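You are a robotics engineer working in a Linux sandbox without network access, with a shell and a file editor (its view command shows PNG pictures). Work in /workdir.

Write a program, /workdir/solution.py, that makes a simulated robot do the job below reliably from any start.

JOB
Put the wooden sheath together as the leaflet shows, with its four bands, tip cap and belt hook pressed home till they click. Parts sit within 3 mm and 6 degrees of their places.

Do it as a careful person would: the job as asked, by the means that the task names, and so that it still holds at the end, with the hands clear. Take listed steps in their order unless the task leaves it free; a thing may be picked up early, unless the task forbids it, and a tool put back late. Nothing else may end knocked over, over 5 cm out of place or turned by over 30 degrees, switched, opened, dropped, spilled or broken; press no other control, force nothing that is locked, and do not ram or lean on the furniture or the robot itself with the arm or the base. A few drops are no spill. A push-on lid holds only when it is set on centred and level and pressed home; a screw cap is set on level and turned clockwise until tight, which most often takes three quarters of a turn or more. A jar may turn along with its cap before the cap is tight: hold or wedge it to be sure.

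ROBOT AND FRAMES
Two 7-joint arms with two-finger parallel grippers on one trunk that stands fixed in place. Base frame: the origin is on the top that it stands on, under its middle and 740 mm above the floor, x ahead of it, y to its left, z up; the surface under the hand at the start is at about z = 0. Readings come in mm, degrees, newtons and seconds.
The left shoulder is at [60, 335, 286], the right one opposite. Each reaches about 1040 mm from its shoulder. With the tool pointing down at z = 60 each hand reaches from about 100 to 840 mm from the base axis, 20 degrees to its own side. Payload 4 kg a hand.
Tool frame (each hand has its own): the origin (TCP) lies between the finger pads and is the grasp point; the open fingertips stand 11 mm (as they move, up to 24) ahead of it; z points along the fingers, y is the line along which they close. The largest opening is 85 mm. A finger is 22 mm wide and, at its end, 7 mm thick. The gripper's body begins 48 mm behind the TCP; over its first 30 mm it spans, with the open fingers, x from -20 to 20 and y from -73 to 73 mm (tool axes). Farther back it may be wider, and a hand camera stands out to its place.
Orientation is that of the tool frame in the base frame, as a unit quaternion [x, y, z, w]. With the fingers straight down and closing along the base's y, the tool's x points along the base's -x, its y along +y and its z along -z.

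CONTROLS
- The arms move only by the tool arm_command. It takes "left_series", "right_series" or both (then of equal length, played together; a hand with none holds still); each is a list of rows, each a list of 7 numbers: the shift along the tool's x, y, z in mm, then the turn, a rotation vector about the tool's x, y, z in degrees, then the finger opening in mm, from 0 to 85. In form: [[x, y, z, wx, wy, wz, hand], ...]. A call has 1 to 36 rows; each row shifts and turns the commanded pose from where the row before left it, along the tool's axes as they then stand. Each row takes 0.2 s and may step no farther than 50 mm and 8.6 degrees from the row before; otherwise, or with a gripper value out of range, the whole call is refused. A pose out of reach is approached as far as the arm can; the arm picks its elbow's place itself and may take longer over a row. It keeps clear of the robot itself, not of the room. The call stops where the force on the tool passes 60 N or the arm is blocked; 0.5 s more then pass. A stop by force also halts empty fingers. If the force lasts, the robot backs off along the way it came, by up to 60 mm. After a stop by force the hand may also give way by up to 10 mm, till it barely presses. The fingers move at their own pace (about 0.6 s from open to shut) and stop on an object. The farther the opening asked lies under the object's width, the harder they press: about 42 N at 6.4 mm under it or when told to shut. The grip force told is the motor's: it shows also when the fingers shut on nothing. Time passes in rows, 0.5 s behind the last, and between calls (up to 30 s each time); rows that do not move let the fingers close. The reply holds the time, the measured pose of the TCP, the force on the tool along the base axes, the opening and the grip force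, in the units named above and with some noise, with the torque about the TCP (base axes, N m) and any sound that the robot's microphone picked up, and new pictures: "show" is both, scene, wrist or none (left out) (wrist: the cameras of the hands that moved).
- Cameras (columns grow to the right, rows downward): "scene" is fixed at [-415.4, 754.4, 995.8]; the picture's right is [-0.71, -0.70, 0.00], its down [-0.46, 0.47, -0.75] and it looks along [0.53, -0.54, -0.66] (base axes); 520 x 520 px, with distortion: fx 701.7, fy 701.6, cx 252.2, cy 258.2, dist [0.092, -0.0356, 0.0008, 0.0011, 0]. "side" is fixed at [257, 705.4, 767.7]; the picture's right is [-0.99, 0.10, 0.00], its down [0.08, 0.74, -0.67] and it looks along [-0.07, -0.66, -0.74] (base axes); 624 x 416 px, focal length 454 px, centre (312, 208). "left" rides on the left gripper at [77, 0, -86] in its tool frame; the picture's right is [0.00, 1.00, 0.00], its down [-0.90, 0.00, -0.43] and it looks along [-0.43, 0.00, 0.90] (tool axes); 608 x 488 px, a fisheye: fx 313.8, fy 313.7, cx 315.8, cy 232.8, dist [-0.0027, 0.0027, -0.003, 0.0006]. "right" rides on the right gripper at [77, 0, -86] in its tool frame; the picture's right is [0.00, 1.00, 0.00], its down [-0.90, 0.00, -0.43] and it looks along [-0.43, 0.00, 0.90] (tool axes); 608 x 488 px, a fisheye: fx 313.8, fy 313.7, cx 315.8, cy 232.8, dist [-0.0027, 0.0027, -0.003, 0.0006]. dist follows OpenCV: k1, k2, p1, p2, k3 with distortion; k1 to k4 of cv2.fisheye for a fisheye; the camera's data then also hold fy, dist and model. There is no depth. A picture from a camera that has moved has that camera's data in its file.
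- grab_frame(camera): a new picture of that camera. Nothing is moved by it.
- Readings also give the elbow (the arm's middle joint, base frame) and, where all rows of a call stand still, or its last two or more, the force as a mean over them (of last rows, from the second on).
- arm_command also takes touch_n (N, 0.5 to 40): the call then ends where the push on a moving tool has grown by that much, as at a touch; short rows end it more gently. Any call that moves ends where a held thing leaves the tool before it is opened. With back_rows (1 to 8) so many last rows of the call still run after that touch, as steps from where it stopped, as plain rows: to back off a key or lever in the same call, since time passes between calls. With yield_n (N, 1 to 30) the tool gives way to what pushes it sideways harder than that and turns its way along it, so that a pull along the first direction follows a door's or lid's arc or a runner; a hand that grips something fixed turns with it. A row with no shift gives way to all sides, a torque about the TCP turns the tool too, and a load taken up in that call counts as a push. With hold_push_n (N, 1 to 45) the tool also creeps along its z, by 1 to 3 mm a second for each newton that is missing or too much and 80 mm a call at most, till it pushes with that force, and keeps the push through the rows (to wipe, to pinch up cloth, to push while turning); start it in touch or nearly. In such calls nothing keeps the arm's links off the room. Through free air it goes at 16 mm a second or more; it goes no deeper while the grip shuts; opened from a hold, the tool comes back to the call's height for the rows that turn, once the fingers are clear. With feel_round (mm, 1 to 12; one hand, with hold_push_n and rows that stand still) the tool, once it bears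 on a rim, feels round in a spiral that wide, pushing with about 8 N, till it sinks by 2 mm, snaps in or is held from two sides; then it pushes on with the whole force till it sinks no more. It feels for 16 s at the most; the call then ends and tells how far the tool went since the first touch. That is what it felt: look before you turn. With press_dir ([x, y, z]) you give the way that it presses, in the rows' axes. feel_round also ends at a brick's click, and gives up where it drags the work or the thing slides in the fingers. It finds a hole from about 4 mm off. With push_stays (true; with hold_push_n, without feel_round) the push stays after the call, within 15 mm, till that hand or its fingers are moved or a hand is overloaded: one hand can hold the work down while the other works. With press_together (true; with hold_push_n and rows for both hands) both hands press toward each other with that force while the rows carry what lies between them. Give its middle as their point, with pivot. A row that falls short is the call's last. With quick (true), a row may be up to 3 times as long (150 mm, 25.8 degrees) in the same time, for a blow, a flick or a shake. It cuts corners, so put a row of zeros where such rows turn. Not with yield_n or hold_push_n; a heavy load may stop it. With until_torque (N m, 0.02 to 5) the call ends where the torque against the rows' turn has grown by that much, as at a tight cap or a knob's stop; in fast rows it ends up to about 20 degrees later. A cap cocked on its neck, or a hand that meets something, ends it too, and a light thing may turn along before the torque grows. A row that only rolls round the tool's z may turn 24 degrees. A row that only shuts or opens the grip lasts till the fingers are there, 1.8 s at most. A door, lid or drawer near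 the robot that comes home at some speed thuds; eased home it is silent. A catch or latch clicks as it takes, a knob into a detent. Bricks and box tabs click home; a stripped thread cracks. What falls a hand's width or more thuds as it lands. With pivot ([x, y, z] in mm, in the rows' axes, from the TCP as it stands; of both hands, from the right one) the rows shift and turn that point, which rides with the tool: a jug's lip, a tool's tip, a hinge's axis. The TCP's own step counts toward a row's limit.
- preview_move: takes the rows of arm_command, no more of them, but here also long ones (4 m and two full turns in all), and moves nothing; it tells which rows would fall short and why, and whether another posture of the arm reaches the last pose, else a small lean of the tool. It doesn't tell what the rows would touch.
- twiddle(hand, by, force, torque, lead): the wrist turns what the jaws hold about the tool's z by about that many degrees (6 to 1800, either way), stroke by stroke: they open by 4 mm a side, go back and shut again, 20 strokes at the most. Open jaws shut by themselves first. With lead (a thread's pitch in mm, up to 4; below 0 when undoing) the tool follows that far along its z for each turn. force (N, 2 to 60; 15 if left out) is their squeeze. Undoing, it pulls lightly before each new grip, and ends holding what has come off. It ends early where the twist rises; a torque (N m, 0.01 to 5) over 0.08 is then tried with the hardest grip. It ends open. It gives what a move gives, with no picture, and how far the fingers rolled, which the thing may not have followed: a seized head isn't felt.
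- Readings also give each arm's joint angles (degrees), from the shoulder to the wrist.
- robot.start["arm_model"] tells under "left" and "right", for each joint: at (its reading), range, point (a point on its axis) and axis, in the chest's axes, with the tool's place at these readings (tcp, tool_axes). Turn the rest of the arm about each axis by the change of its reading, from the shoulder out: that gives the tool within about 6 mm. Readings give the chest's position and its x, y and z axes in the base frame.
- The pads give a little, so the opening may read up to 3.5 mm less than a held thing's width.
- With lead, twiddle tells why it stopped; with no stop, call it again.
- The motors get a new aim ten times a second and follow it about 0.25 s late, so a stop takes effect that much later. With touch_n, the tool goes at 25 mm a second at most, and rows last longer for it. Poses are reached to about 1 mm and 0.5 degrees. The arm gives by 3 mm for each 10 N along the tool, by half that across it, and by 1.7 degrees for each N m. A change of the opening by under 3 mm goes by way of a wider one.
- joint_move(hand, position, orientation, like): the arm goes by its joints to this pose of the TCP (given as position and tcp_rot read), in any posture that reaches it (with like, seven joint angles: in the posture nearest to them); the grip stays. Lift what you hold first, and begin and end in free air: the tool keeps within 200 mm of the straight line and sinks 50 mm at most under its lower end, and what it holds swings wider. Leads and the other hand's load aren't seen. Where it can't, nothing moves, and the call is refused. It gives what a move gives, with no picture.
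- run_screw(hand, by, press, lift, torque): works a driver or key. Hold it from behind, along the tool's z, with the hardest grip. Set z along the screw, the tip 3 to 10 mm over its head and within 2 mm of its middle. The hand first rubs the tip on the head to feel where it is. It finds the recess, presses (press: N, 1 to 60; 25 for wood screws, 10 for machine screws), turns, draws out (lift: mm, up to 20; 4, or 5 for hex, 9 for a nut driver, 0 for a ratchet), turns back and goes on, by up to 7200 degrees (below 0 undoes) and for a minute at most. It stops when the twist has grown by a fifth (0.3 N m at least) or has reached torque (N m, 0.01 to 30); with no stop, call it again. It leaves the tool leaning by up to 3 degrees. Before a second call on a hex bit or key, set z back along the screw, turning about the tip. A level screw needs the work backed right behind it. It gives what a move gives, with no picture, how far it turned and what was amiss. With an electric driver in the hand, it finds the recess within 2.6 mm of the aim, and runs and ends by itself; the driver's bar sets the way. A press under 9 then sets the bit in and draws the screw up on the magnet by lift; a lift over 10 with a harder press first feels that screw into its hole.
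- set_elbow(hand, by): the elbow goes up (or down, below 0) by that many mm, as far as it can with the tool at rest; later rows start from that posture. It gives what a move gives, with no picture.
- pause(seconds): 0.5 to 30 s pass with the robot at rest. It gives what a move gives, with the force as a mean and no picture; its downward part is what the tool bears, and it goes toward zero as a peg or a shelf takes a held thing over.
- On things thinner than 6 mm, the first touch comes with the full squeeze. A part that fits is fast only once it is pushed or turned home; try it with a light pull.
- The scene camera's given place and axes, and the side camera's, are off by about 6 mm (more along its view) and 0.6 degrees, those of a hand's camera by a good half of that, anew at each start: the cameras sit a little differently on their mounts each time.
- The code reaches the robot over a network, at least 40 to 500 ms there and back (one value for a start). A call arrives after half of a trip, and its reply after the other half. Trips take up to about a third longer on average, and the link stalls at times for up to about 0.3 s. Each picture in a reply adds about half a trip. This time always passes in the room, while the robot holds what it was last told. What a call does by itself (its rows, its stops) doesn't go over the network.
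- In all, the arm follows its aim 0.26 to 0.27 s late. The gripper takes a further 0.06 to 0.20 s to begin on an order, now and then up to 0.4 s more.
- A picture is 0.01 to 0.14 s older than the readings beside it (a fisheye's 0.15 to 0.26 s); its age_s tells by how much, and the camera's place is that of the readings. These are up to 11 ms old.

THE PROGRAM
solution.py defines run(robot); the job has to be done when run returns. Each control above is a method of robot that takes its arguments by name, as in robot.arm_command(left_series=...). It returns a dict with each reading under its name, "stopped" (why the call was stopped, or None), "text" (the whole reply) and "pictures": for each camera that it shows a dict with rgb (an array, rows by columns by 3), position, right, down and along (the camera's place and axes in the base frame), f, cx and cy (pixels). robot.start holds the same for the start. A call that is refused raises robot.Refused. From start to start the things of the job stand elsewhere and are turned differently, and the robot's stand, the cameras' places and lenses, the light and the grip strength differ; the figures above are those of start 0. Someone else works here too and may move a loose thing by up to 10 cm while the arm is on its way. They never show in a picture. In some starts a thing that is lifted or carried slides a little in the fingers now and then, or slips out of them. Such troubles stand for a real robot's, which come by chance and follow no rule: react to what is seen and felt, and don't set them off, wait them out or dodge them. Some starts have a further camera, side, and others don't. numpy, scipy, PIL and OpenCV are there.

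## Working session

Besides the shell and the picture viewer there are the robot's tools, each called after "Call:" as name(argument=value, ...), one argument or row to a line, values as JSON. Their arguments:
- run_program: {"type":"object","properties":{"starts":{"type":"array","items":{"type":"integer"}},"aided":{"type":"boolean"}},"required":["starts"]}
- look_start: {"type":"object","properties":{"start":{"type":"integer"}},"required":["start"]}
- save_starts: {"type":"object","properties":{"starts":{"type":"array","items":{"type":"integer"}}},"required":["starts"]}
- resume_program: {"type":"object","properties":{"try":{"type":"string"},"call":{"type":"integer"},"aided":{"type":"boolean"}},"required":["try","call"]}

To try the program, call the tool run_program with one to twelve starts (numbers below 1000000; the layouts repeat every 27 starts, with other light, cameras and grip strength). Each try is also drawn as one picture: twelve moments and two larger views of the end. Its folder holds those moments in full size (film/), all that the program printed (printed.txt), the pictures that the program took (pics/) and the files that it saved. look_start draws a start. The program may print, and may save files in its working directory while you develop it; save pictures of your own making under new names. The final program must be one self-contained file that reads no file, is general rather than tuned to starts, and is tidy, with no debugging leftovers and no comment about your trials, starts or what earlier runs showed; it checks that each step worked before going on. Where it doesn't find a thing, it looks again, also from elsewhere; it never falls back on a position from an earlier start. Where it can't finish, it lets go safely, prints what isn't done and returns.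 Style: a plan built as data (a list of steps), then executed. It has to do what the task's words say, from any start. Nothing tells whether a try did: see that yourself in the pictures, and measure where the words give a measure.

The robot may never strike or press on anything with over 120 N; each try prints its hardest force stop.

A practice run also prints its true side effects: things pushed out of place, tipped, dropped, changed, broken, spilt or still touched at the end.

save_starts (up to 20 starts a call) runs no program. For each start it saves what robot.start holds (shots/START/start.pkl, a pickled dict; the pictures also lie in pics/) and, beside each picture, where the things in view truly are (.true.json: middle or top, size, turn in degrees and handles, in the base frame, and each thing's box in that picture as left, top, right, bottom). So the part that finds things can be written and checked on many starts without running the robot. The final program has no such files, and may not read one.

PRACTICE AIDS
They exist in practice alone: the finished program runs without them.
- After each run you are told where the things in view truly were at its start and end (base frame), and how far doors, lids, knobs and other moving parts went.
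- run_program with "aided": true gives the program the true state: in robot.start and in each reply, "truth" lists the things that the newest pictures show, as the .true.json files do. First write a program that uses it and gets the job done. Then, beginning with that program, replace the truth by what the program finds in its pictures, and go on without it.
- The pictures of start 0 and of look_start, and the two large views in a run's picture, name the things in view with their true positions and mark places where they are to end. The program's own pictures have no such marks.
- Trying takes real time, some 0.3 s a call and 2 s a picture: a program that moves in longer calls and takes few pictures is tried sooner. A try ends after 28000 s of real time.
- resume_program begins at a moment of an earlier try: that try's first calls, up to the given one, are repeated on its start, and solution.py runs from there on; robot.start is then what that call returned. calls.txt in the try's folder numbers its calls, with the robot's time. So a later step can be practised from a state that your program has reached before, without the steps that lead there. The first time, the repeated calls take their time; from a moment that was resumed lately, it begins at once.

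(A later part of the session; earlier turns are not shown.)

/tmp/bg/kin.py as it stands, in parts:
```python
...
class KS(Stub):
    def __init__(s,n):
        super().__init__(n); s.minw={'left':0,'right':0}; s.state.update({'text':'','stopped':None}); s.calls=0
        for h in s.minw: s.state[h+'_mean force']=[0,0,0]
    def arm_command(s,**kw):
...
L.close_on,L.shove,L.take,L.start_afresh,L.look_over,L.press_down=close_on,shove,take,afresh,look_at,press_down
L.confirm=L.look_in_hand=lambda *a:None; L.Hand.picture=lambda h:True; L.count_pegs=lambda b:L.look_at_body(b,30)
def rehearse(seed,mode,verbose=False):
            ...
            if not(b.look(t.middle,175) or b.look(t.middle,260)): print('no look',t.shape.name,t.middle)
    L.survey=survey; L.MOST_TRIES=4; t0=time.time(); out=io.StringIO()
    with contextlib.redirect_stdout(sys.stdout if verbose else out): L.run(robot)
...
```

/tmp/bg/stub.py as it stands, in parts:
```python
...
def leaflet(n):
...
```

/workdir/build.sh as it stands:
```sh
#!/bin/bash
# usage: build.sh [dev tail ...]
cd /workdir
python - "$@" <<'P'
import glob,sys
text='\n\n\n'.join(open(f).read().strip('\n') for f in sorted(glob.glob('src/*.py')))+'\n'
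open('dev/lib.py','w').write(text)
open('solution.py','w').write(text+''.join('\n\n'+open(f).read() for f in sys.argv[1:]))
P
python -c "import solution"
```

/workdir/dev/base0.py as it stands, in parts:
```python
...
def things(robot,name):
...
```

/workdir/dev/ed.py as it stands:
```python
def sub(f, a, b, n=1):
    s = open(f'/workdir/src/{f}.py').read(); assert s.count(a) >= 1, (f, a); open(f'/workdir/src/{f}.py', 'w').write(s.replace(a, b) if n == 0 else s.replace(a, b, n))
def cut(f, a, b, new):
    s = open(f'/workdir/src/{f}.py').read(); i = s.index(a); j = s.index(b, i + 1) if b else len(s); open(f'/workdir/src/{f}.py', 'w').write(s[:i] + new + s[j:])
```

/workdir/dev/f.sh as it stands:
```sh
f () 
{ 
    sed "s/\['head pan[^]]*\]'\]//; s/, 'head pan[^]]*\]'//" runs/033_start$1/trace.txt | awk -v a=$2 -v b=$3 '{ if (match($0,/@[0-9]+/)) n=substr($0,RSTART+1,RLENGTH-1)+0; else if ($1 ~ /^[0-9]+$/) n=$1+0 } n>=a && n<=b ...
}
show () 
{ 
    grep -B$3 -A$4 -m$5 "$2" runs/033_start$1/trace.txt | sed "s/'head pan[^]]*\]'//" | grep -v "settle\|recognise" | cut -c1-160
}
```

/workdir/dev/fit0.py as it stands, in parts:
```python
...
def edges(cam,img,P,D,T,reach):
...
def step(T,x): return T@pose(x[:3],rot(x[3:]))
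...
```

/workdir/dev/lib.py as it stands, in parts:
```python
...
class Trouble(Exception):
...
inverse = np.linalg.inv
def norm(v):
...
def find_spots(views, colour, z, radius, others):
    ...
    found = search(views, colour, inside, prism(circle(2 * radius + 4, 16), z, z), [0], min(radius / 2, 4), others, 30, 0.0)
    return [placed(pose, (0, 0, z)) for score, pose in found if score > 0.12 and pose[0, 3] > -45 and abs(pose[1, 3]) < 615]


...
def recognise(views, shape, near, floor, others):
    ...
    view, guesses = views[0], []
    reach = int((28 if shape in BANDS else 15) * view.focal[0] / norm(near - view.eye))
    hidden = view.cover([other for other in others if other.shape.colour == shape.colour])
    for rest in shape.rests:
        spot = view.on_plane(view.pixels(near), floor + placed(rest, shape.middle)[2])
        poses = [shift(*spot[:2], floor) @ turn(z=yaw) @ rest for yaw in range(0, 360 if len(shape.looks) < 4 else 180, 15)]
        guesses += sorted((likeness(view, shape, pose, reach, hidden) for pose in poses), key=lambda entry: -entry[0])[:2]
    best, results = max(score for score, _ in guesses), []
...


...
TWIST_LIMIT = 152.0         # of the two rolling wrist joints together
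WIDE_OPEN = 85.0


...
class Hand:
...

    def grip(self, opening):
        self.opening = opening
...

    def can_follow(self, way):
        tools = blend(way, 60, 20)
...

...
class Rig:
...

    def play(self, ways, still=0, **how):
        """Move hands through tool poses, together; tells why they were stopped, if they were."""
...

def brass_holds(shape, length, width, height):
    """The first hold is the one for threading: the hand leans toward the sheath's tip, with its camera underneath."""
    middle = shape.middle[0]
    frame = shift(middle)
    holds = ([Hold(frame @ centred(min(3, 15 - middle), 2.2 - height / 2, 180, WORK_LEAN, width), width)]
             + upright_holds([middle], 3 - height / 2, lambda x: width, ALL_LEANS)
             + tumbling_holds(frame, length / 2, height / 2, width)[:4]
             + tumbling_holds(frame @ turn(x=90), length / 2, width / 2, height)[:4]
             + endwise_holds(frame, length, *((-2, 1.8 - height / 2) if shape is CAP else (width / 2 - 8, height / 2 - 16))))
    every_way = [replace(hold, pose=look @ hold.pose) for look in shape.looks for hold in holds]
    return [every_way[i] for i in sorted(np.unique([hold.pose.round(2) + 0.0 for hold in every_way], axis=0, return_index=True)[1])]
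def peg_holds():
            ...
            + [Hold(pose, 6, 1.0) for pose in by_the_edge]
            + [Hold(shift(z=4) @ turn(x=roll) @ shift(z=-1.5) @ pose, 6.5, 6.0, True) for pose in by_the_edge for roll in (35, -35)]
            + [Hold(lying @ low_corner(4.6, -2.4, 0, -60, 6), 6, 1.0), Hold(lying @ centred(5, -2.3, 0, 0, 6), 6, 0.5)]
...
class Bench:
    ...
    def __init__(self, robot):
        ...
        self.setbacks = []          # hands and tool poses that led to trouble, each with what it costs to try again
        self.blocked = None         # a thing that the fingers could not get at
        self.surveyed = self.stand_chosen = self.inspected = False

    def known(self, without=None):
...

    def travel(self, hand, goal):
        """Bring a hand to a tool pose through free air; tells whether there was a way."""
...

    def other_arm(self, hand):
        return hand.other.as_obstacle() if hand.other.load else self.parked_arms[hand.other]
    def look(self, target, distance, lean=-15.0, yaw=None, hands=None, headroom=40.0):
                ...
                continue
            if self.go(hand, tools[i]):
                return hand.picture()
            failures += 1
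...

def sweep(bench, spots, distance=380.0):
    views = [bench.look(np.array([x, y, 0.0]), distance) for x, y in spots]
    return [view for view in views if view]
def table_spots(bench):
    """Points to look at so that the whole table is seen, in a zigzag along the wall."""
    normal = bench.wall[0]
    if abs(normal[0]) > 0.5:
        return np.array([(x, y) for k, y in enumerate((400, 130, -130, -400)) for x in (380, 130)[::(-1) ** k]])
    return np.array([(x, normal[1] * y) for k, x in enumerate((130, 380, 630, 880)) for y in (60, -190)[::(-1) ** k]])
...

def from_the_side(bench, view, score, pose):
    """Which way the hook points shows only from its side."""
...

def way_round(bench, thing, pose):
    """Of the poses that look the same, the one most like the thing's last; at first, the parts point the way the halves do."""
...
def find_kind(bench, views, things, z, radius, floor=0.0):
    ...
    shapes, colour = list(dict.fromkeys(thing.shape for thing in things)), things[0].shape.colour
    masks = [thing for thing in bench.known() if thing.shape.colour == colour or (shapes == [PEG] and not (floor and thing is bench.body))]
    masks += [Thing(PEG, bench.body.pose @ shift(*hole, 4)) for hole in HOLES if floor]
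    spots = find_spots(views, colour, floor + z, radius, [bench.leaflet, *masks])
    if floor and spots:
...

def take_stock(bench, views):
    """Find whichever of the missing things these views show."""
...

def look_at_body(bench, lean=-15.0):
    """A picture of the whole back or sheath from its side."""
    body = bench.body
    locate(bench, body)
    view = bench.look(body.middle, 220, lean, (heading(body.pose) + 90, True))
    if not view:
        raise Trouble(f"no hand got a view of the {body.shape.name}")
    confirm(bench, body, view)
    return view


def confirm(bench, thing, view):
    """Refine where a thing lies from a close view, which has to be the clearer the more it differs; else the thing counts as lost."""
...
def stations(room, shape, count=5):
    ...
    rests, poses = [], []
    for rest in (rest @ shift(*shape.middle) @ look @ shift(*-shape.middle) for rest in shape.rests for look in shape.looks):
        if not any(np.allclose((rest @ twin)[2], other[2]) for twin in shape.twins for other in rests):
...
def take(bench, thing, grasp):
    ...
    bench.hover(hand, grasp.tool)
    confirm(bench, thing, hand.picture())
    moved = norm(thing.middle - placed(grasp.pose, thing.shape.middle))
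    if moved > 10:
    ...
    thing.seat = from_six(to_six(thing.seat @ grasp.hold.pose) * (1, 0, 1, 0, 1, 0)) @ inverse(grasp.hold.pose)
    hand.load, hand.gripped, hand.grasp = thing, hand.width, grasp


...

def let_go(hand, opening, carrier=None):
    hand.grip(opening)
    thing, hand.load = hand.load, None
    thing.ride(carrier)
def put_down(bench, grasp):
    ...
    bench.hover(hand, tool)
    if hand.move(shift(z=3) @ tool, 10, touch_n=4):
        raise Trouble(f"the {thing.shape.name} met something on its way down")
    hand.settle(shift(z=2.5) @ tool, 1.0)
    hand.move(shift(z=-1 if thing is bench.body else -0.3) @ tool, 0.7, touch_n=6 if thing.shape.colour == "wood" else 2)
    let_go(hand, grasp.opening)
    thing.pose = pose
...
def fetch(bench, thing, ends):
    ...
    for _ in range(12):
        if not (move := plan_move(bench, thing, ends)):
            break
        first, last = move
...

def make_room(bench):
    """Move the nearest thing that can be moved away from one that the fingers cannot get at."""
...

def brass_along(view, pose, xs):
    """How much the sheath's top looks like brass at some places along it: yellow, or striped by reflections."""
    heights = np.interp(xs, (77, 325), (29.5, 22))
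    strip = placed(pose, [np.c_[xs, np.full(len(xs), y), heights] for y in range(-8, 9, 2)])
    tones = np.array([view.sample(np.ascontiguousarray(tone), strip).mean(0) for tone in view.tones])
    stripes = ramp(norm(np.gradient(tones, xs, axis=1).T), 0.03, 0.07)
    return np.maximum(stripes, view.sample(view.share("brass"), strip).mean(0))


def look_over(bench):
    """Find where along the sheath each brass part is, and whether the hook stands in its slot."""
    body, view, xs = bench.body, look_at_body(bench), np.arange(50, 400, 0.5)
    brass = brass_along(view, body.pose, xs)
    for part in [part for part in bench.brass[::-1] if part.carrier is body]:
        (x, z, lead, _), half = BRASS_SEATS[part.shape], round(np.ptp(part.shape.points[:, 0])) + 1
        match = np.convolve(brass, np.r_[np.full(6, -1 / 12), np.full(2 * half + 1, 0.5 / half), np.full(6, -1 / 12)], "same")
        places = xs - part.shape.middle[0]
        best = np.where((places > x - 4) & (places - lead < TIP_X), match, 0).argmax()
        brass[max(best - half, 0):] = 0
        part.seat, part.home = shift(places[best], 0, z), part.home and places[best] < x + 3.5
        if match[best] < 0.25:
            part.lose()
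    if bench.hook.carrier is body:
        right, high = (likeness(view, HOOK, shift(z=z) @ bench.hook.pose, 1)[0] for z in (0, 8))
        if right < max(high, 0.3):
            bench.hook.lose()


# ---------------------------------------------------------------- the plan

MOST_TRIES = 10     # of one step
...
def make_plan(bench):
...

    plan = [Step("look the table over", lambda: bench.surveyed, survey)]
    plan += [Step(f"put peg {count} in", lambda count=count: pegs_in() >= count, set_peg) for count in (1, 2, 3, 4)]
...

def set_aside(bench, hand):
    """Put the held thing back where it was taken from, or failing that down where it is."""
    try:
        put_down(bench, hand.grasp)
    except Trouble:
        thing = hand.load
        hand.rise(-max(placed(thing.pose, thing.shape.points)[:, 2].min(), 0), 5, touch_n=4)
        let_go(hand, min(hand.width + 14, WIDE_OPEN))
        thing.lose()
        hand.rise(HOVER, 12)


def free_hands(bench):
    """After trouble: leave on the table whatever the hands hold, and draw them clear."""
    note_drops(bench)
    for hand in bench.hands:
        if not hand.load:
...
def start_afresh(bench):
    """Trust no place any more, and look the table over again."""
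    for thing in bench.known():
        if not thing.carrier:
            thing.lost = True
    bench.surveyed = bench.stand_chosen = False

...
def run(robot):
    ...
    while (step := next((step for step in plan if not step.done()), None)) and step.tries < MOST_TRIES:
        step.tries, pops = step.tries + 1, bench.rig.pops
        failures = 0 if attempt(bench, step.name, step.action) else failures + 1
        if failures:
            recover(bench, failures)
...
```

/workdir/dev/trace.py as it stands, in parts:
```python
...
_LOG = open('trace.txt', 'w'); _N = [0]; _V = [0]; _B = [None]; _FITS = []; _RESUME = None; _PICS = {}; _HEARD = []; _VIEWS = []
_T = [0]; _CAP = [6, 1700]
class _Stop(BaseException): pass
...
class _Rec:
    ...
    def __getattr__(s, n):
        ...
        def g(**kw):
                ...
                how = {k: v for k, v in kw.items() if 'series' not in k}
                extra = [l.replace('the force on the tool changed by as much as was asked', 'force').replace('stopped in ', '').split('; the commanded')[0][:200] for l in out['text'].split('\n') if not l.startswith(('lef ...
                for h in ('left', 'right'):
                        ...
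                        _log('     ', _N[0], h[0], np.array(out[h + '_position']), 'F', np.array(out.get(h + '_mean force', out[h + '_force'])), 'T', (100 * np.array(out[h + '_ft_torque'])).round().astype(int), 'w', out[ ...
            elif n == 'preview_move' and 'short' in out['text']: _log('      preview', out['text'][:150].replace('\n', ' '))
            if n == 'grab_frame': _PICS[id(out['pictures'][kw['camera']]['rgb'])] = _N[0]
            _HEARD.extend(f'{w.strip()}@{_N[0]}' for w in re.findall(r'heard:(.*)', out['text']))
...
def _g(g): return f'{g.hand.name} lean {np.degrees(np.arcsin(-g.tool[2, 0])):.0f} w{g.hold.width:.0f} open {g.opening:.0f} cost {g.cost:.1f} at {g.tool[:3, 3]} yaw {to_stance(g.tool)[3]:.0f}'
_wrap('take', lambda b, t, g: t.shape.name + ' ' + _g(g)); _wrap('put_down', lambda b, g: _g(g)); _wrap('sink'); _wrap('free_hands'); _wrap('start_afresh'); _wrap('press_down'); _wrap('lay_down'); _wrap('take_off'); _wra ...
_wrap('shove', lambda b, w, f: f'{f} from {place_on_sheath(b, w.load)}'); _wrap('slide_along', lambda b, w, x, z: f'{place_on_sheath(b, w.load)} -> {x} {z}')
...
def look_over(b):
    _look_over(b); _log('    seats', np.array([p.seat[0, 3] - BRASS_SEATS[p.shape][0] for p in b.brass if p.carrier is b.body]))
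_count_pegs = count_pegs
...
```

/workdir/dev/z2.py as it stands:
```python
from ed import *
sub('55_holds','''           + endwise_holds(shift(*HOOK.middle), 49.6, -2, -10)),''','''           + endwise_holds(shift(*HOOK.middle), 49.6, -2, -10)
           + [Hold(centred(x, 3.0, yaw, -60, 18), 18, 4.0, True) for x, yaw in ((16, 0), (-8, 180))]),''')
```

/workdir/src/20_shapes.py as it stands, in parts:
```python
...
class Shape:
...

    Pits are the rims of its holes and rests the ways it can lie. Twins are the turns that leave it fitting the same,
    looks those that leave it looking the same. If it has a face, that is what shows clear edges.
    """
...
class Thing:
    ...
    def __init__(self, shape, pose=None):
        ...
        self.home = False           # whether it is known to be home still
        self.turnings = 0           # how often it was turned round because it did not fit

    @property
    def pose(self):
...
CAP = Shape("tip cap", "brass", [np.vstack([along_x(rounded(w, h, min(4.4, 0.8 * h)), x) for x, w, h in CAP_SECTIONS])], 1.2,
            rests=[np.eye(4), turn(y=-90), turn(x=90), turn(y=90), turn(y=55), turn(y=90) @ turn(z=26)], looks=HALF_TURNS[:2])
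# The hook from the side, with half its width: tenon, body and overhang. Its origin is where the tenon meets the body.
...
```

View /workdir/pics/a.png

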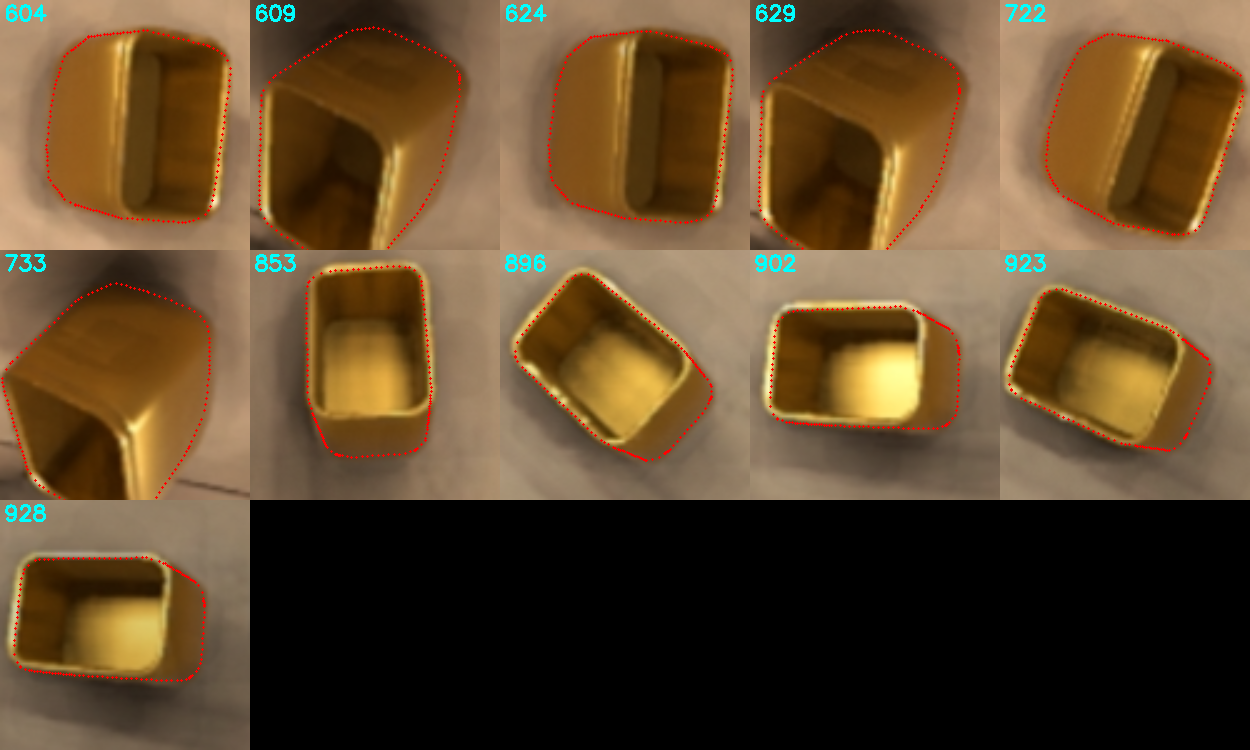

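```bash
cd /workdir && cp -r src dev/src_033 && python - <<'P'
import sys; sys.path.insert(0,'dev')
from ed import *
# ---- shapes: odd rests
sub('20_shapes','rests=[np.eye(4), turn(y=-90), turn(x=90), turn(y=90), turn(y=55), turn(y=90) @ turn(z=26)], looks=HALF_TURNS[:2])',
 'rests=[np.eye(4), turn(y=-90), turn(x=90), turn(y=90), turn(y=55), turn(y=90) @ turn(z=26)], looks=HALF_TURNS[:2])')
sub('20_shapes','''    Pits are the rims of its holes and rests the ways it can lie. Twins are the turns that leave it fitting the same,
    looks those that leave it looking the same. If it has a face, that is what shows clear edges.''',
'''    Pits are the rims of its holes and rests the ways it can lie, the steadiest first. Twins are the turns that leave it
    fitting the same, looks those that leave it looking the same. If it has a face, that is what shows clear edges.''')
sub('20_shapes','''        self.turnings = 0           # how often it was turned round because it did not fit
''','''        self.turnings = 0           # how often it was turned round because it did not fit
        self.misses = 0             # how often in a row the fingers failed to get hold of it
''')
sub('70_handling','for rest in shape.rests for look in shape.looks):','for rest in shape.rests[:3] for look in shape.looks):')
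# ---- spots
sub('40_finding','if score > 0.12 and pose','if score > least and pose')
sub('40_finding','''    return [placed(pose, (0, 0, z)) for score''','''    least = 0.05 if colour == "brass" else 0.12     # a band that lies flat shows only as a thin ring
    return [placed(pose, (0, 0, z)) for score''')
# ---- holds
cut('55_holds','def brass_holds','    every_way','''def brass_holds(shape, length, width, height):
    """The first hold is the one for threading: the hand leans toward the sheath's tip, with its camera underneath."""
    middle = shape.middle[0]
    frame = shift(middle)
    holds = ([Hold(frame @ centred(min(5, 15 - middle), 2.2 - height / 2, 180, WORK_LEAN, width), width)]
             + upright_holds([middle, 6][:1 + (shape is CAP)], 3 - height / 2, lambda x: width, ALL_LEANS)
             + tumbling_holds(frame, length / 2, height / 2, width)[:4]
             + tumbling_holds(frame @ turn(x=90), length / 2, width / 2, height)[:4]
             + endwise_holds(frame, length, *((-2, 1.8 - height / 2) if shape is CAP else (width / 2 - 8, height / 2 - 16))))
''')
sub('55_holds','''            + [Hold(shift(z=4) @ turn(x=roll) @ shift(z=-1.5) @ pose, 6.5, 6.0, True) for pose in by_the_edge for roll in (35, -35)]''',
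'''            + [Hold(shift(z=0.6) @ turn(x=roll) @ shift(z=-1.5) @ pose, 6.5, 6.0, True) for pose in by_the_edge for roll in (30, -30)]''')
# ---- hand
cut('50_arms','    def grip(self, opening):','    def can_follow','''    def grip(self, *openings):
        """Bring the fingers to some openings, one after the other."""
        self.opening = openings[-1]
        self.rig.send({self: [[0.0] * 6 + [float(opening)] for opening in np.repeat([*openings, self.opening], 2)]})

    def is_wound(self):
        """Whether the shoulder or the wrist has flipped over, which leaves the arm little room to move."""
        angles = self.reading("joint angles")
        return angles[1] < -5 or np.abs(angles[[0, 2, 4]]).max() > 125

    def swing_to(self, tool):
        """Go to a tool pose by the joints, into the arm's usual posture."""
        self.rig.take(self.rig.robot.joint_move(hand=self.name, position=tool[:3, 3].tolist(), like=USUAL_ANGLES,
                                                orientation=Rotation.from_matrix(tool[:3, :3]).as_quat().tolist()))

''')
sub('50_arms','''WIDE_OPEN = 85.0
''','''USUAL_ANGLES = [0, 25, 0, 90, 0, 60, 0]
WIDE_OPEN = 85.0
''')
cut('50_arms','    def play(self',None,'''    def send(self, rows, **how):
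        """Run some hands' rows, together; tells why they were stopped, if they were."""
        for i in range(0, max(map(len, rows.values())), 36):
            stopped = self.take(self.robot.arm_command(**{f"{hand.name}_series": rows[hand][i:i + 36] for hand in rows}, **how))
            if stopped:
                return stopped
        return None

    def play(self, ways, still=0, **how):
        """Move hands through tool poses, and then hold them still for some rows."""
        return self.send({hand: hand.rows(tools) + [[0.0] * 6 + [float(hand.opening)]] * still for hand, tools in ways.items()}, **how)
''')
# ---- bench
sub('60_bench','''    def travel(self, hand, goal):''','''    def free_spot(self, hand):
        """A spot of the table that is in a hand's easy reach and far from the wall."""
        normal = self.wall[0]
        return np.array([330.0, -30 * hand.side, 0]) if abs(normal[0]) > 0.5 else np.array([420.0, -100 * normal[1], 0])

    def travel(self, hand, goal):''')
sub('60_bench','''    def other_arm(self, hand):''','''    def unwind(self):
        """Bring an arm that is wound up back to its usual posture, high over a free spot."""
        for hand in [hand for hand in self.hands if self.wall and hand.is_wound()]:
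            tools = [shift(*self.free_spot(hand)[:2], 220) @ pointing(yaw, 0) for yaw in YAWS[::4]]
            tools.sort(key=lambda tool: abs(posture(hand.side, tool)[2]))
            if not any(self.go(hand, tool) for tool in tools[:5]):
                hand.rise(max(220 - hand.tool[2, 3], 0))
            hand.swing_to(tools[0])

    def other_arm(self, hand):''')
sub('60_bench','''            if self.go(hand, tools[i]):
                return hand.picture()''','''            hand.opening = WIDE_OPEN
            if self.go(hand, tools[i]):
                return hand.picture()''')
sub('60_bench','''        self.blocked = None         # a thing that the fingers could not get at
''','''        self.blocked = None         # a thing that the fingers could not get at
        self.doubted = []           # things that are looked for anew, though they are likely to be where they were
''')
# ---- survey
sub('65_survey','''def sweep(bench, spots, distance=380.0):
    views = [bench.look(np.array([x, y, 0.0]), distance) for x, y in spots]''','''def sweep(bench, spots, distance=380.0, lean=-15.0):
    views = [bench.look(np.array([x, y, 0.0]), distance, lean) for x, y in spots]''')
sub('65_survey','''    normal = bench.wall[0]
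    middle = np.array([330.0, -30 * hand.side, 0]) if abs(normal[0]) > 0.5 else np.array([420.0, -100 * normal[1], 0])
''','''    middle = bench.free_spot(hand)
''')
cut('65_survey','def from_the_side','def way_round','''def study(bench, views, spot, shapes, floor):
    """Each shape's score and pose from a close look at a spot, and from a slanting one where that leaves doubt."""
    view = bench.look(spot, 175) or bench.look(spot, 260)
    if not view:
        return None
    results = [recognise([view, *views], shape, spot, floor, bench.known()) for shape in shapes]
    (score, pose), shape = max(zip(results, shapes), key=lambda entry: entry[0][0])
    middle = placed(pose, shape.middle)
    if not has_footing(bench, middle[None], floor)[0]:
        return None
    plain = shape is PEG or (shape is not HOOK and score > SURE + 0.05 and abs(pose[2, 2]) > 0.95)
    if not plain and score > SURE - 0.2 and (side := bench.look(middle, 175, 30, (heading(pose) + 90, True))):
        results = [recognise([side, view], shape, middle, floor, bench.known()) for shape in shapes]
    return results


def visit(bench, views, spots, shapes, floor, count):
    """Study spots till so many showed one of the shapes; for each of those, every shape's score and pose."""
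    found, seen, spots = [], [], [spot for spot in spots if bench.wall[1] - spot @ bench.wall[0] > 20][:count + 6]
    while spots and len(found) < count:
        spot = spots.pop(np.argmin([norm(spot - bench.active.tool[:3, 3]) for spot in spots[:count - len(found)]]))
        if any(norm(placed(thing.pose, thing.shape.skin) - spot).min() < 12 - 7 * (thing.shape is PEG) for thing in seen):
            continue
        if results := study(bench, views, spot, shapes, floor):
            (score, pose), shape = max(zip(results, shapes), key=lambda entry: entry[0][0])
            thing = Thing(shape, pose)
            if score > SURE + 0.08 * bool(floor) and all(norm(thing.middle - other.middle) > 5 for other in seen):
                found.append(results)
                seen.append(thing)
    return found


def has_footing(bench, points, floor):
    """Whether small things at these points would lie on something so high; on the back, clear of its holes."""
    if floor != BACK_HEIGHT:
        feet = points[:, None] * (1, 1, 0) + np.c_[circle(1.5, 4), np.full(4, floor)]
        return np.abs(bench.room().gap(feet, wide=False)) < 5
    x, y, _ = placed(inverse(bench.body.pose), points).T
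    on_back = (x > -10) & (x < 338) & (y > -half_width(x) - 3) & (y < np.maximum(half_width(x), 42 - 0.5 * x) + 3)
    return on_back & (norm(np.c_[x, y][:, None] - HOLES).min(1) > 4.5)


''')
sub('65_survey','''    masks = [thing for thing in bench.known() if thing.shape.colour == colour or (shapes == [PEG] and not (floor and thing is bench.body))]
    masks += [Thing(PEG, bench.body.pose @ shift(*hole, 4)) for hole in HOLES if floor]
''','''    masks = [thing for thing in bench.known() if thing.shape.colour == colour or (shapes == [PEG] and not floor)]
    masks += [Thing(PEG, bench.body.pose @ shift(*hole, 4)) for hole in HOLES if floor == BACK_HEIGHT]
''')
cut('65_survey','def take_stock','def look_at_body','''def take_stock(bench, views, floors=(0.0,)):
    """Find whichever of the missing things these views show, lying at one of some heights."""
    find_halves(bench, views)
    if bench.plate.lost and (pose := find_plate(views, [bench.leaflet, *bench.known()])) is not None:
        bench.plate.pose = pose
    pegs = [peg for peg in bench.pegs if peg in bench.things]
    for floor in floors:
        find_kind(bench, views, bench.brass, 14, 15, floor)
        find_kind(bench, views, [bench.hook], 15, 10, floor)
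        if bench.body.shape is BACK and not bench.body.lost and not floor:
            find_kind(bench, views, pegs, 8, 3.5, BACK_HEIGHT)
        find_kind(bench, views, pegs, 7, 3.5, floor)


def survey(bench):
    """Look at everything; a thing that is not made out this time is taken to be where it was, if nothing else is there."""
    views = sweep(bench, table_spots(bench))
    for hand in sorted(bench.hands, key=lambda hand: hand is not bench.active):
        calibrate_camera(bench, hand)
    pose, support = fit(LEAFLET, bench.leaflet.pose, views, reaches=(8, 5, 3))
    if support > 0.3:
        bench.note_leaflet(pose)
    take_stock(bench, views)
    for thing in missing(bench.doubted):
        thing.lost = any(norm(other.middle - thing.middle) < 12 for other in bench.known())
    bench.surveyed = True


def locate(bench, *things):
    """Make sure of knowing where things are: look where a missing one last was, then all over, from above and slantwise."""
    for thing in things:
        rounds = [(table_spots(bench), 380, -15), (table_spots(bench) + (70, -90), 380, 15)]
        if thing.lost and thing.seat is not None:
            rounds.insert(0, (thing.middle[:2] + [(45, 45), (-45, -45)], 330, 0))
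        for spots, distance, lean in rounds:
            if thing.lost:
                take_stock(bench, sweep(bench, spots, distance, lean), (0.0, 16.0, 29.0) if thing.seat is not None else (0.0,))
        if thing.lost:
            raise Trouble(f"the {thing.shape.name} is nowhere to be seen")


''')
cut('65_survey','def confirm',None,'''def confirm(bench, thing, view, lengthwise=True):
    """Refine where a thing lies from a close view, which has to be the clearer the more it differs; else the thing counts as lost."""
    others = [other for other in bench.known() if other is not thing]
    freedom = FLAT if lengthwise else (0.03, *FLAT[1:])
    pose, support = fit(thing.shape, thing.pose, [view], freedom, others=others, axes=turn(z=heading(thing.pose)))
    moved = norm(placed(pose, thing.shape.middle) - thing.middle)
    if support < np.interp(moved, (2, 7), (0.35, 0.6)):
        thing.lose()
        raise Trouble(f"the {thing.shape.name} is not where it was")
    thing.pose = pose
''')
# ---- handling
sub('70_handling','''    confirm(bench, thing, hand.picture())
    moved''','''    thing.misses += 1
    confirm(bench, thing, hand.picture(), lengthwise=thing.shape is not SHEATH)
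    moved''')
sub('70_handling','''    hand.load, hand.gripped, hand.grasp = thing, hand.width, grasp
''','''    hand.load, hand.gripped, hand.grasp, thing.misses = thing, hand.width, grasp, 0
''')
sub('70_handling','''def let_go(hand, opening, carrier=None):
    hand.grip(opening)''','''def let_go(hand, opening, carrier=None):
    """Open the fingers by degrees, so that the thing gets no jolt."""
    hand.grip(max(hand.width - 3.1, 0), hand.width, hand.width + 3.1, max(opening, hand.width + 6.2))''')
sub('70_handling','''    if hand.move(shift(z=3) @ tool, 10, touch_n=4):
        raise Trouble(f"the {thing.shape.name} met something on its way down")
    hand.settle(shift(z=2.5) @ tool, 1.0)
    hand.move(shift(z=-1 if thing is bench.body else -0.3) @ tool, 0.7, touch_n=6 if thing.shape.colour == "wood" else 2)
''','''    if not hand.move(shift(z=4) @ tool, 10, touch_n=4):
        hand.settle(shift(z=3.5) @ tool, 1.0)
        hand.move(shift(z=-1 if thing is bench.body else -0.3) @ tool, 0.7, touch_n=6 if thing.shape.colour == "wood" else 2)
    if not hand.has_load() or hand.tool[2, 3] > tool[2, 3] + 8:
        raise Trouble(f"the {thing.shape.name} did not get down to the table")
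''')
sub('70_handling','''        if not (move := plan_move(bench, thing, ends)):
            break''','''        if (thing.misses > 2 and thing is not bench.body) or not (move := plan_move(bench, thing, ends)):
            break''')
cut('70_handling','def make_room',None,'''def nudge(bench, thing):
    """Push a thing a little way toward free room with the shut fingers, so that it comes to lie anew."""
    points, options = placed(thing.pose, thing.shape.skin), []
    rooms, low, high = [bench.room()] + [bench.room(thing)] * 3, points[:, 2].min(), points[:, 2].max()
    pushers = np.array([centred(0, max(0.6 * high + 0.4 * low - 2, 1.5), yaw, lean, 0) for yaw in YAWS[::2] for lean in (0, -30, 30, -55)])
    for way, hand in itertools.product(circle(1) @ np.eye(2, 3), bench.hands):
        if rooms[1].gap(points + 35 * way, wide=False) > -1:
            starts = shift(*thing.middle * (1, 1, 0) - (((thing.middle - points) @ way).max() + 20) * way) @ pushers
            costs = np.max([grasp_costs(bench, room, hand, shift(*15 * k * way) @ starts, 0)[0] for k, room in enumerate(rooms)], 0)
            costs += 2 * (1 + starts[:, 2, 2]) + norm(thing.middle + 35 * way - (400, 0, 0)) / 20 + (rooms[1].gap(points + 50 * way) < -1)
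            options.append((costs.min(), hand, starts[costs.argmin()], way))
    cost, hand, start, way = min(options, key=lambda option: option[0], default=(np.inf,) * 4)
    thing.misses = 0
    if np.isfinite(cost):
        hand.opening = 0.0
        bench.hover(hand, start)
        if not hand.move(start, 8, touch_n=4):
            hand.move(shift(*45 * way) @ start, 5, touch_n=8)
        hand.rise(HOVER, 12)
        thing.lose()


def make_room(bench):
    """Help the fingers get at a thing: move the nearest thing that can be moved away from it, or else nudge it."""
    blocked = bench.blocked
    gaps = {thing: norm(placed(thing.pose, thing.shape.skin) - blocked.middle).min()
            for thing in bench.known(blocked) if not thing.carrier and thing is not bench.plate and blocked.misses <= 2}
    for thing in sorted(gaps, key=gaps.get):
        if gaps[thing] < 70 and len(goals := places_apart(bench, thing, blocked, max(gaps[thing] + 25, 50))):
            if plan_move(bench, thing, ends_at(bench, thing, goals)):
                return carry(bench, thing, goals)
    if blocked is not bench.body:
        nudge(bench, blocked)
''')
# ---- banding
cut('80_banding','def brass_along',None,'''def brass_along(view, pose, xs):
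    """How much the sheath's top looks like brass at some places along it: yellower than the wood, or white with a glint."""
    heights = np.interp(xs, (77, 325), (29.5, 22))
    strip = placed(pose, [np.c_[xs, np.full(len(xs), y), heights] for y in range(-10, 11, 2)])
    tones = [view.sample(np.ascontiguousarray(tone), strip) for tone in view.tones]
    red, yellow, light = (tone - np.median(tone[:, xs < 300]) for tone in tones)
    brass = np.maximum(ramp(yellow, 0.04, 0.16), ramp(red, -0.04, -0.1) * ramp(light, 0, 0.1) * grown(ramp(yellow, 0.1, 0.2), 12))
    return closed(brass.astype(np.float32), 3).mean(0)


def look_over(bench):
    """Find where along the sheath each brass part is, and whether the hook stands in its slot."""
    body, view, xs = bench.body, look_at_body(bench), np.arange(50, 400, 0.5)
    brass = brass_along(view, body.pose, xs)
    for part in [part for part in bench.brass[::-1] if part.carrier is body]:
        (x, z, lead, _), half = BRASS_SEATS[part.shape], round(np.ptp(part.shape.points[:, 0]))
        match = np.convolve(brass, np.r_[np.full(6, -1 / 12), np.full(2 * half + 1, 0.5 / half), np.full(6, -1 / 12)], "same")
        places = xs - part.shape.middle[0]
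        best = np.where((places > x - 4) & (places - lead < TIP_X), match, 0).argmax()
        if match[best] > 0.25:
            brass[max(best - half, 0):] = 0
            part.home = part.home and places[best] < x + 3
            part.seat = shift(x if part.home else max(places[best] - 0.5, x), 0, z)
        elif not part.home:
            part.lose()
    if bench.hook.carrier is body:
        right, high = (likeness(view, HOOK, shift(z=z) @ bench.hook.pose, 1)[0] for z in (0, 8))
        if right < max(high, 0.3):
            bench.hook.lose()
''')
sub('80_banding','''    body = bench.body
    locate(bench, part)
    holder = find_holder(bench)
    worker, hold = holder.other, HOLDS[part.shape][0]
    x, z, lead, held_at''','''    body = bench.body
    locate(bench, part)
    holder = find_holder(bench)
    look_over(bench)
    if not all(earlier.home for earlier in bench.brass[:bench.brass.index(part)]):
        return
    worker, hold = holder.other, HOLDS[part.shape][0]
    x, z, lead, held_at''')
# ---- plan
sub('90_plan','''    plan = [Step("look the table over", lambda: bench.surveyed, survey)]''','''    plan = [Step("find the leaflet", lambda: bench.wall is not None, find_room),
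            Step("look the table over", lambda: bench.surveyed, survey)]''')
cut('90_plan','def set_aside','def free_hands','''def set_aside(bench, hand):
    """Put the held thing back where it was taken from if that is clear, else on a clear spot, or failing that down where it is."""
    thing = hand.load
    try:
        if bench.room(thing).gap(placed(hand.grasp.pose, thing.shape.skin), wide=False) > -3:
            put_down(bench, hand.grasp)
        else:
            stow(bench, hand)
    except Trouble:
        hand.rise(-max(placed(thing.pose, thing.shape.points)[:, 2].min(), 0), 5, touch_n=4)
        let_go(hand, min(hand.width + 14, WIDE_OPEN))
        thing.lose()
        hand.rise(HOVER, 12)


''')
sub('90_plan','''    for thing in bench.known():
        if not thing.carrier:
            thing.lost = True
''','''    bench.doubted = [thing for thing in bench.known() if not thing.carrier]
    for thing in bench.doubted:
        thing.lost = True
''')
sub('90_plan','''        step.tries, pops = step.tries + 1, bench.rig.pops
''','''        step.tries, pops = step.tries + 1, bench.rig.pops
        attempt(bench, "unwind the arms", Bench.unwind)
''')
P
./build.sh; grep -n "wall is None\|let_go(" src/*.py
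```

```text
src/70_handling.py:154:def let_go(hand, opening, carrier=None):
src/70_handling.py:172:    let_go(hand, grasp.opening)
src/75_joining.py:72:    let_go(end.hand, end.opening, bench.body)
src/75_joining.py:84:    let_go(end.hand, end.opening, bench.body)
src/75_joining.py:103:    let_go(hand, end.opening, bench.body)
src/80_banding.py:109:            let_go(worker, worker.width + 12, bench.body)
src/80_banding.py:135:            let_go(hand, hand.width + 12)
src/80_banding.py:137:            let_go(hand, hand.width + 12, body)
src/90_plan.py:61:        let_go(hand, min(hand.width + 14, WIDE_OPEN))
```

```bash
cd /workdir && python - <<'P'
import sys; sys.path.insert(0,'dev')
from ed import *
sub('40_finding','''    reach = int((28 if shape in BANDS else 15) * view.focal[0] / norm(near - view.eye))
''','')
sub('40_finding','''    for rest in shape.rests:
        spot =''','''    for rest in shape.rests:
        is_ring = shape in BANDS and abs(rest[2, 0]) > 0.9
        reach = int((28 if is_ring else 15) * view.focal[0] / norm(near - view.eye))
        spot =''')
sub('65_survey','(shapes == [PEG] and not floor)]','(shapes == [PEG] and not (floor and thing is bench.body))]')
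cut('65_survey','def take_stock','def survey','''def take_stock(bench, views, floors=(0.0,)):
    """Find whichever of the missing things these views show; the brass parts and the hook may lie at any of some heights."""
    find_halves(bench, views)
    if bench.plate.lost and (pose := find_plate(views, [bench.leaflet, *bench.known()])) is not None:
        bench.plate.pose = pose
    for floor in floors:
        find_kind(bench, views, bench.brass, 14, 15, floor)
        find_kind(bench, views, [bench.hook], 15, 10, floor)
    pegs = [peg for peg in bench.pegs if peg in bench.things]
    if bench.body.shape is BACK and not bench.body.lost:
        find_kind(bench, views, pegs, 8, 3.5, BACK_HEIGHT)
    find_kind(bench, views, pegs, 7, 3.5)


''')
cut('65_survey','def locate','def look_at_body','''def locate(bench, *things):
    """Make sure of knowing where things are: look where a missing one last was, then all over, at last slantwise and on top of things."""
    for thing in things:
        if thing.lost and thing.seat is not None:
            take_stock(bench, sweep(bench, thing.middle[:2] + [(45, 45), (-45, -45)], 330, 0))
        if thing.lost:
            take_stock(bench, sweep(bench, table_spots(bench)))
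        if thing.lost:
            take_stock(bench, sweep(bench, table_spots(bench) + (70, -90), lean=15), (0.0, 16.0, 29.0))
        if thing.lost:
            raise Trouble(f"the {thing.shape.name} is nowhere to be seen")


''')
sub('70_handling','''    hand.grip(max(hand.width - 3.1, 0), hand.width, hand.width + 3.1, max(opening, hand.width + 6.2))''',
'''    steps = hand.width + np.array([-3.1, 0, 3.1])
    hand.grip(*steps[steps > 3.1], max(opening, hand.width + 6.2))''')
# trace
s=open('dev/trace.py').read()
s=s.replace("and 'joints allow' not in l]","and 'joints allow' not in l and 'head pan' not in l]")
s=s.replace("elif n == 'preview_move' and 'short' in out['text']: _log('      preview', out['text'][:150].replace('\\n', ' '))",
"elif n == 'preview_move' and 'short' in out['text']: _log('      preview', re.sub(r'row \\d+(, \\d+)+|would fall short|\\(1 is at the shoulder\\)', '', out['text'])[:110].replace('\\n', ' '), _B[0].hands[int('right_series' in kw)].reading('joint angles').round().astype(int))\n            elif n == 'joint_move': _log('  JOINT MOVE', kw['hand'], _B[0].hands[int('right' == kw['hand'])].reading('joint angles'), '->', np.array(out[kw['hand'] + '_joint angles']), f'@{_N[0]}')")
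s=s.replace("_wrap('sink');","_wrap('sink'); _wrap('nudge', lambda b, t: t.shape.name); _wrap('make_room'); _wrap('let_go', lambda h, *a: f'{h.name} F {h.reading(\"force\")}');")
s=s.replace("_look_over(b); _log(","_look_over(b); _log('    home', [int(p.home) for p in b.brass], end=''); _log(")
open('dev/trace.py','w').write(s)
s=open('dev/kin.py').read()
s=s.replace("L.confirm=L.look_in_hand=lambda *a:None;","L.confirm=L.look_in_hand=lambda *a,**k:None; L.find_room=lambda b:b.note_leaflet(leaflet(b.rig.robot.n));\ndef nudge(b,t):\n    real['nudge'](b,t)\n    if t.lost: t.pose=shift(*(b.active.tool[:3,3]-t.middle)*0)@shift(*W[0]*35)@t.pose\n    print('nudged',t.shape.name,t.middle.round(),W[0].round(1))\nW=[np.zeros(3)]; real['nudge']=L.nudge; L.nudge=nudge; _mv=L.Hand.move\ndef mv(h,g,step=25.,**k):\n    if k.get('touch_n')==8: W[0]=unit(g[:3,3]-h.tool[:3,3])\n    return _mv(h,g,step,**k)\nL.Hand.move=mv;")
s=s.replace("super().__init__(n);","super().__init__(n); s.n=n; s.start['left_joint angles']=s.state['left_joint angles']=[0,20,0,90,0,60,0];")
s=s.replace("L.MOST_TRIES=4","L.MOST_TRIES=7")
open('dev/kin.py','w').write(s)
P
./build.sh; export OMP_NUM_THREADS=1; (timeout 560 python dev/kin.py 0 $(seq 0 13) > /tmp/k0.txt 2>&1 &  timeout 560 python dev/kin.py 0 $(seq 14 26) > /tmp/k1.txt 2>&1; wait); cat /tmp/k0.txt /tmp/k1.txt | cut -c1-220
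```

```text
0 0 OK  55s rows 2589 takes 6 1 1 7 1 2 2 2 2 1 worst 1.2 ['put peg 4 in: no way was found to move the peg'] 
1 1 OK  18s rows 2299 takes 4 0 1 7 1 1 1 1 2 1 worst 2.2 [] 
2 2 OK  20s rows 2217 takes 4 0 1 7 1 2 2 1 1 1 worst 3.5 [] 
3 3 OK  29s rows 2305 takes 4 0 1 7 1 2 2 1 2 1 worst 1.6 [] 
4 4 OK  33s rows 2402 takes 4 0 1 7 2 2 2 2 1 1 worst 1.6 [] 
5 5 OK  23s rows 2246 takes 4 0 1 7 1 2 1 2 1 1 worst 1.0 [] 
6 6 OK  44s rows 2639 takes 5 1 1 7 1 2 2 2 2 1 worst 1.2 ['put peg 4 in: no way was found to move the peg'] 
7 7 OK  35s rows 2709 takes 4 0 1 7 2 2 2 2 2 1 worst 3.3 [] 
8 8 OK  31s rows 2479 takes 4 0 1 7 2 2 2 2 2 1 worst 3.6 [] 
9 9 OK  29s rows 2456 takes 5 1 1 7 1 1 1 1 2 1 worst 1.9 ['put peg 4 in: no way was found to move the peg'] 
10 10 OK  36s rows 2464 takes 4 0 1 7 1 2 2 2 2 2 worst 1.1 [] 
11 11 OK  22s rows 2151 takes 4 0 1 7 2 1 1 1 2 1 worst 1.3 [] 
12 12 OK  25s rows 2433 takes 4 0 1 7 2 2 2 1 1 1 worst 1.8 [] 
13 13 OK  21s rows 2214 takes 4 0 1 7 1 2 2 2 1 1 worst 0.8 [] 
14 14 OK  41s rows 2603 takes 5 0 1 7 1 2 2 1 2 2 worst 5.9 [] 
15 15 OK  26s rows 2336 takes 4 0 1 7 1 2 2 2 1 1 worst 3.1 [] 
16 16 OK  32s rows 2328 takes 4 0 1 7 1 1 2 1 2 1 worst 6.2 [] 
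17 17 OK  23s rows 2248 takes 4 0 1 7 2 2 1 1 1 1 worst 1.2 [] 
18 18 OK  42s rows 2362 takes 5 1 1 7 1 2 2 1 1 1 worst 2.1 ['put peg 4 in: no way was found to move the peg'] 
19 19 OK  18s rows 2043 takes 4 0 1 7 1 2 1 1 1 1 worst 1.3 [] 
20 20 OK  35s rows 2363 takes 4 0 1 7 2 2 2 2 2 1 worst 3.1 [] 
21 21 OK  27s rows 2365 takes 4 0 1 7 1 2 2 2 2 1 worst 2.8 [] 
22 22 OK  21s rows 2188 takes 4 0 1 7 1 2 2 2 1 1 worst 0.9 [] 
23 23 OK  22s rows 2268 takes 4 0 1 7 1 2 2 1 2 1 worst 0.9 [] 
24 24 OK  24s rows 2379 takes 4 0 1 7 2 2 2 2 1 1 worst 3.5 [] 
25 25 OK  19s rows 2231 takes 4 0 1 7 1 2 2 1 1 1 worst 2.0 [] 
26 26 OK  22s rows 2318 takes 4 0 1 7 1 2 2 1 1 1 worst 2.5 [] 
```

```bash
cd /workdir && sed -i 's/_CAP = \[6, 1700\]/_CAP = [8, 1700]/' dev/trace.py && ./build.sh dev/trace.py && sed -i 's#runs/033_start\$1#runs/${R:-035}_start$1#g' dev/f.sh && (export OMP_NUM_THREADS=1; nohup python dev/kin.py 1 $(seq 27 80) > /tmp/k1.txt 2>&1 &) ; (export OMP_NUM_THREADS=1; nohup python dev/kin.py 2 $(seq 27 80) > /tmp/k2.txt 2>&1 &) ; sleep 1
```

```text
(no output)
```

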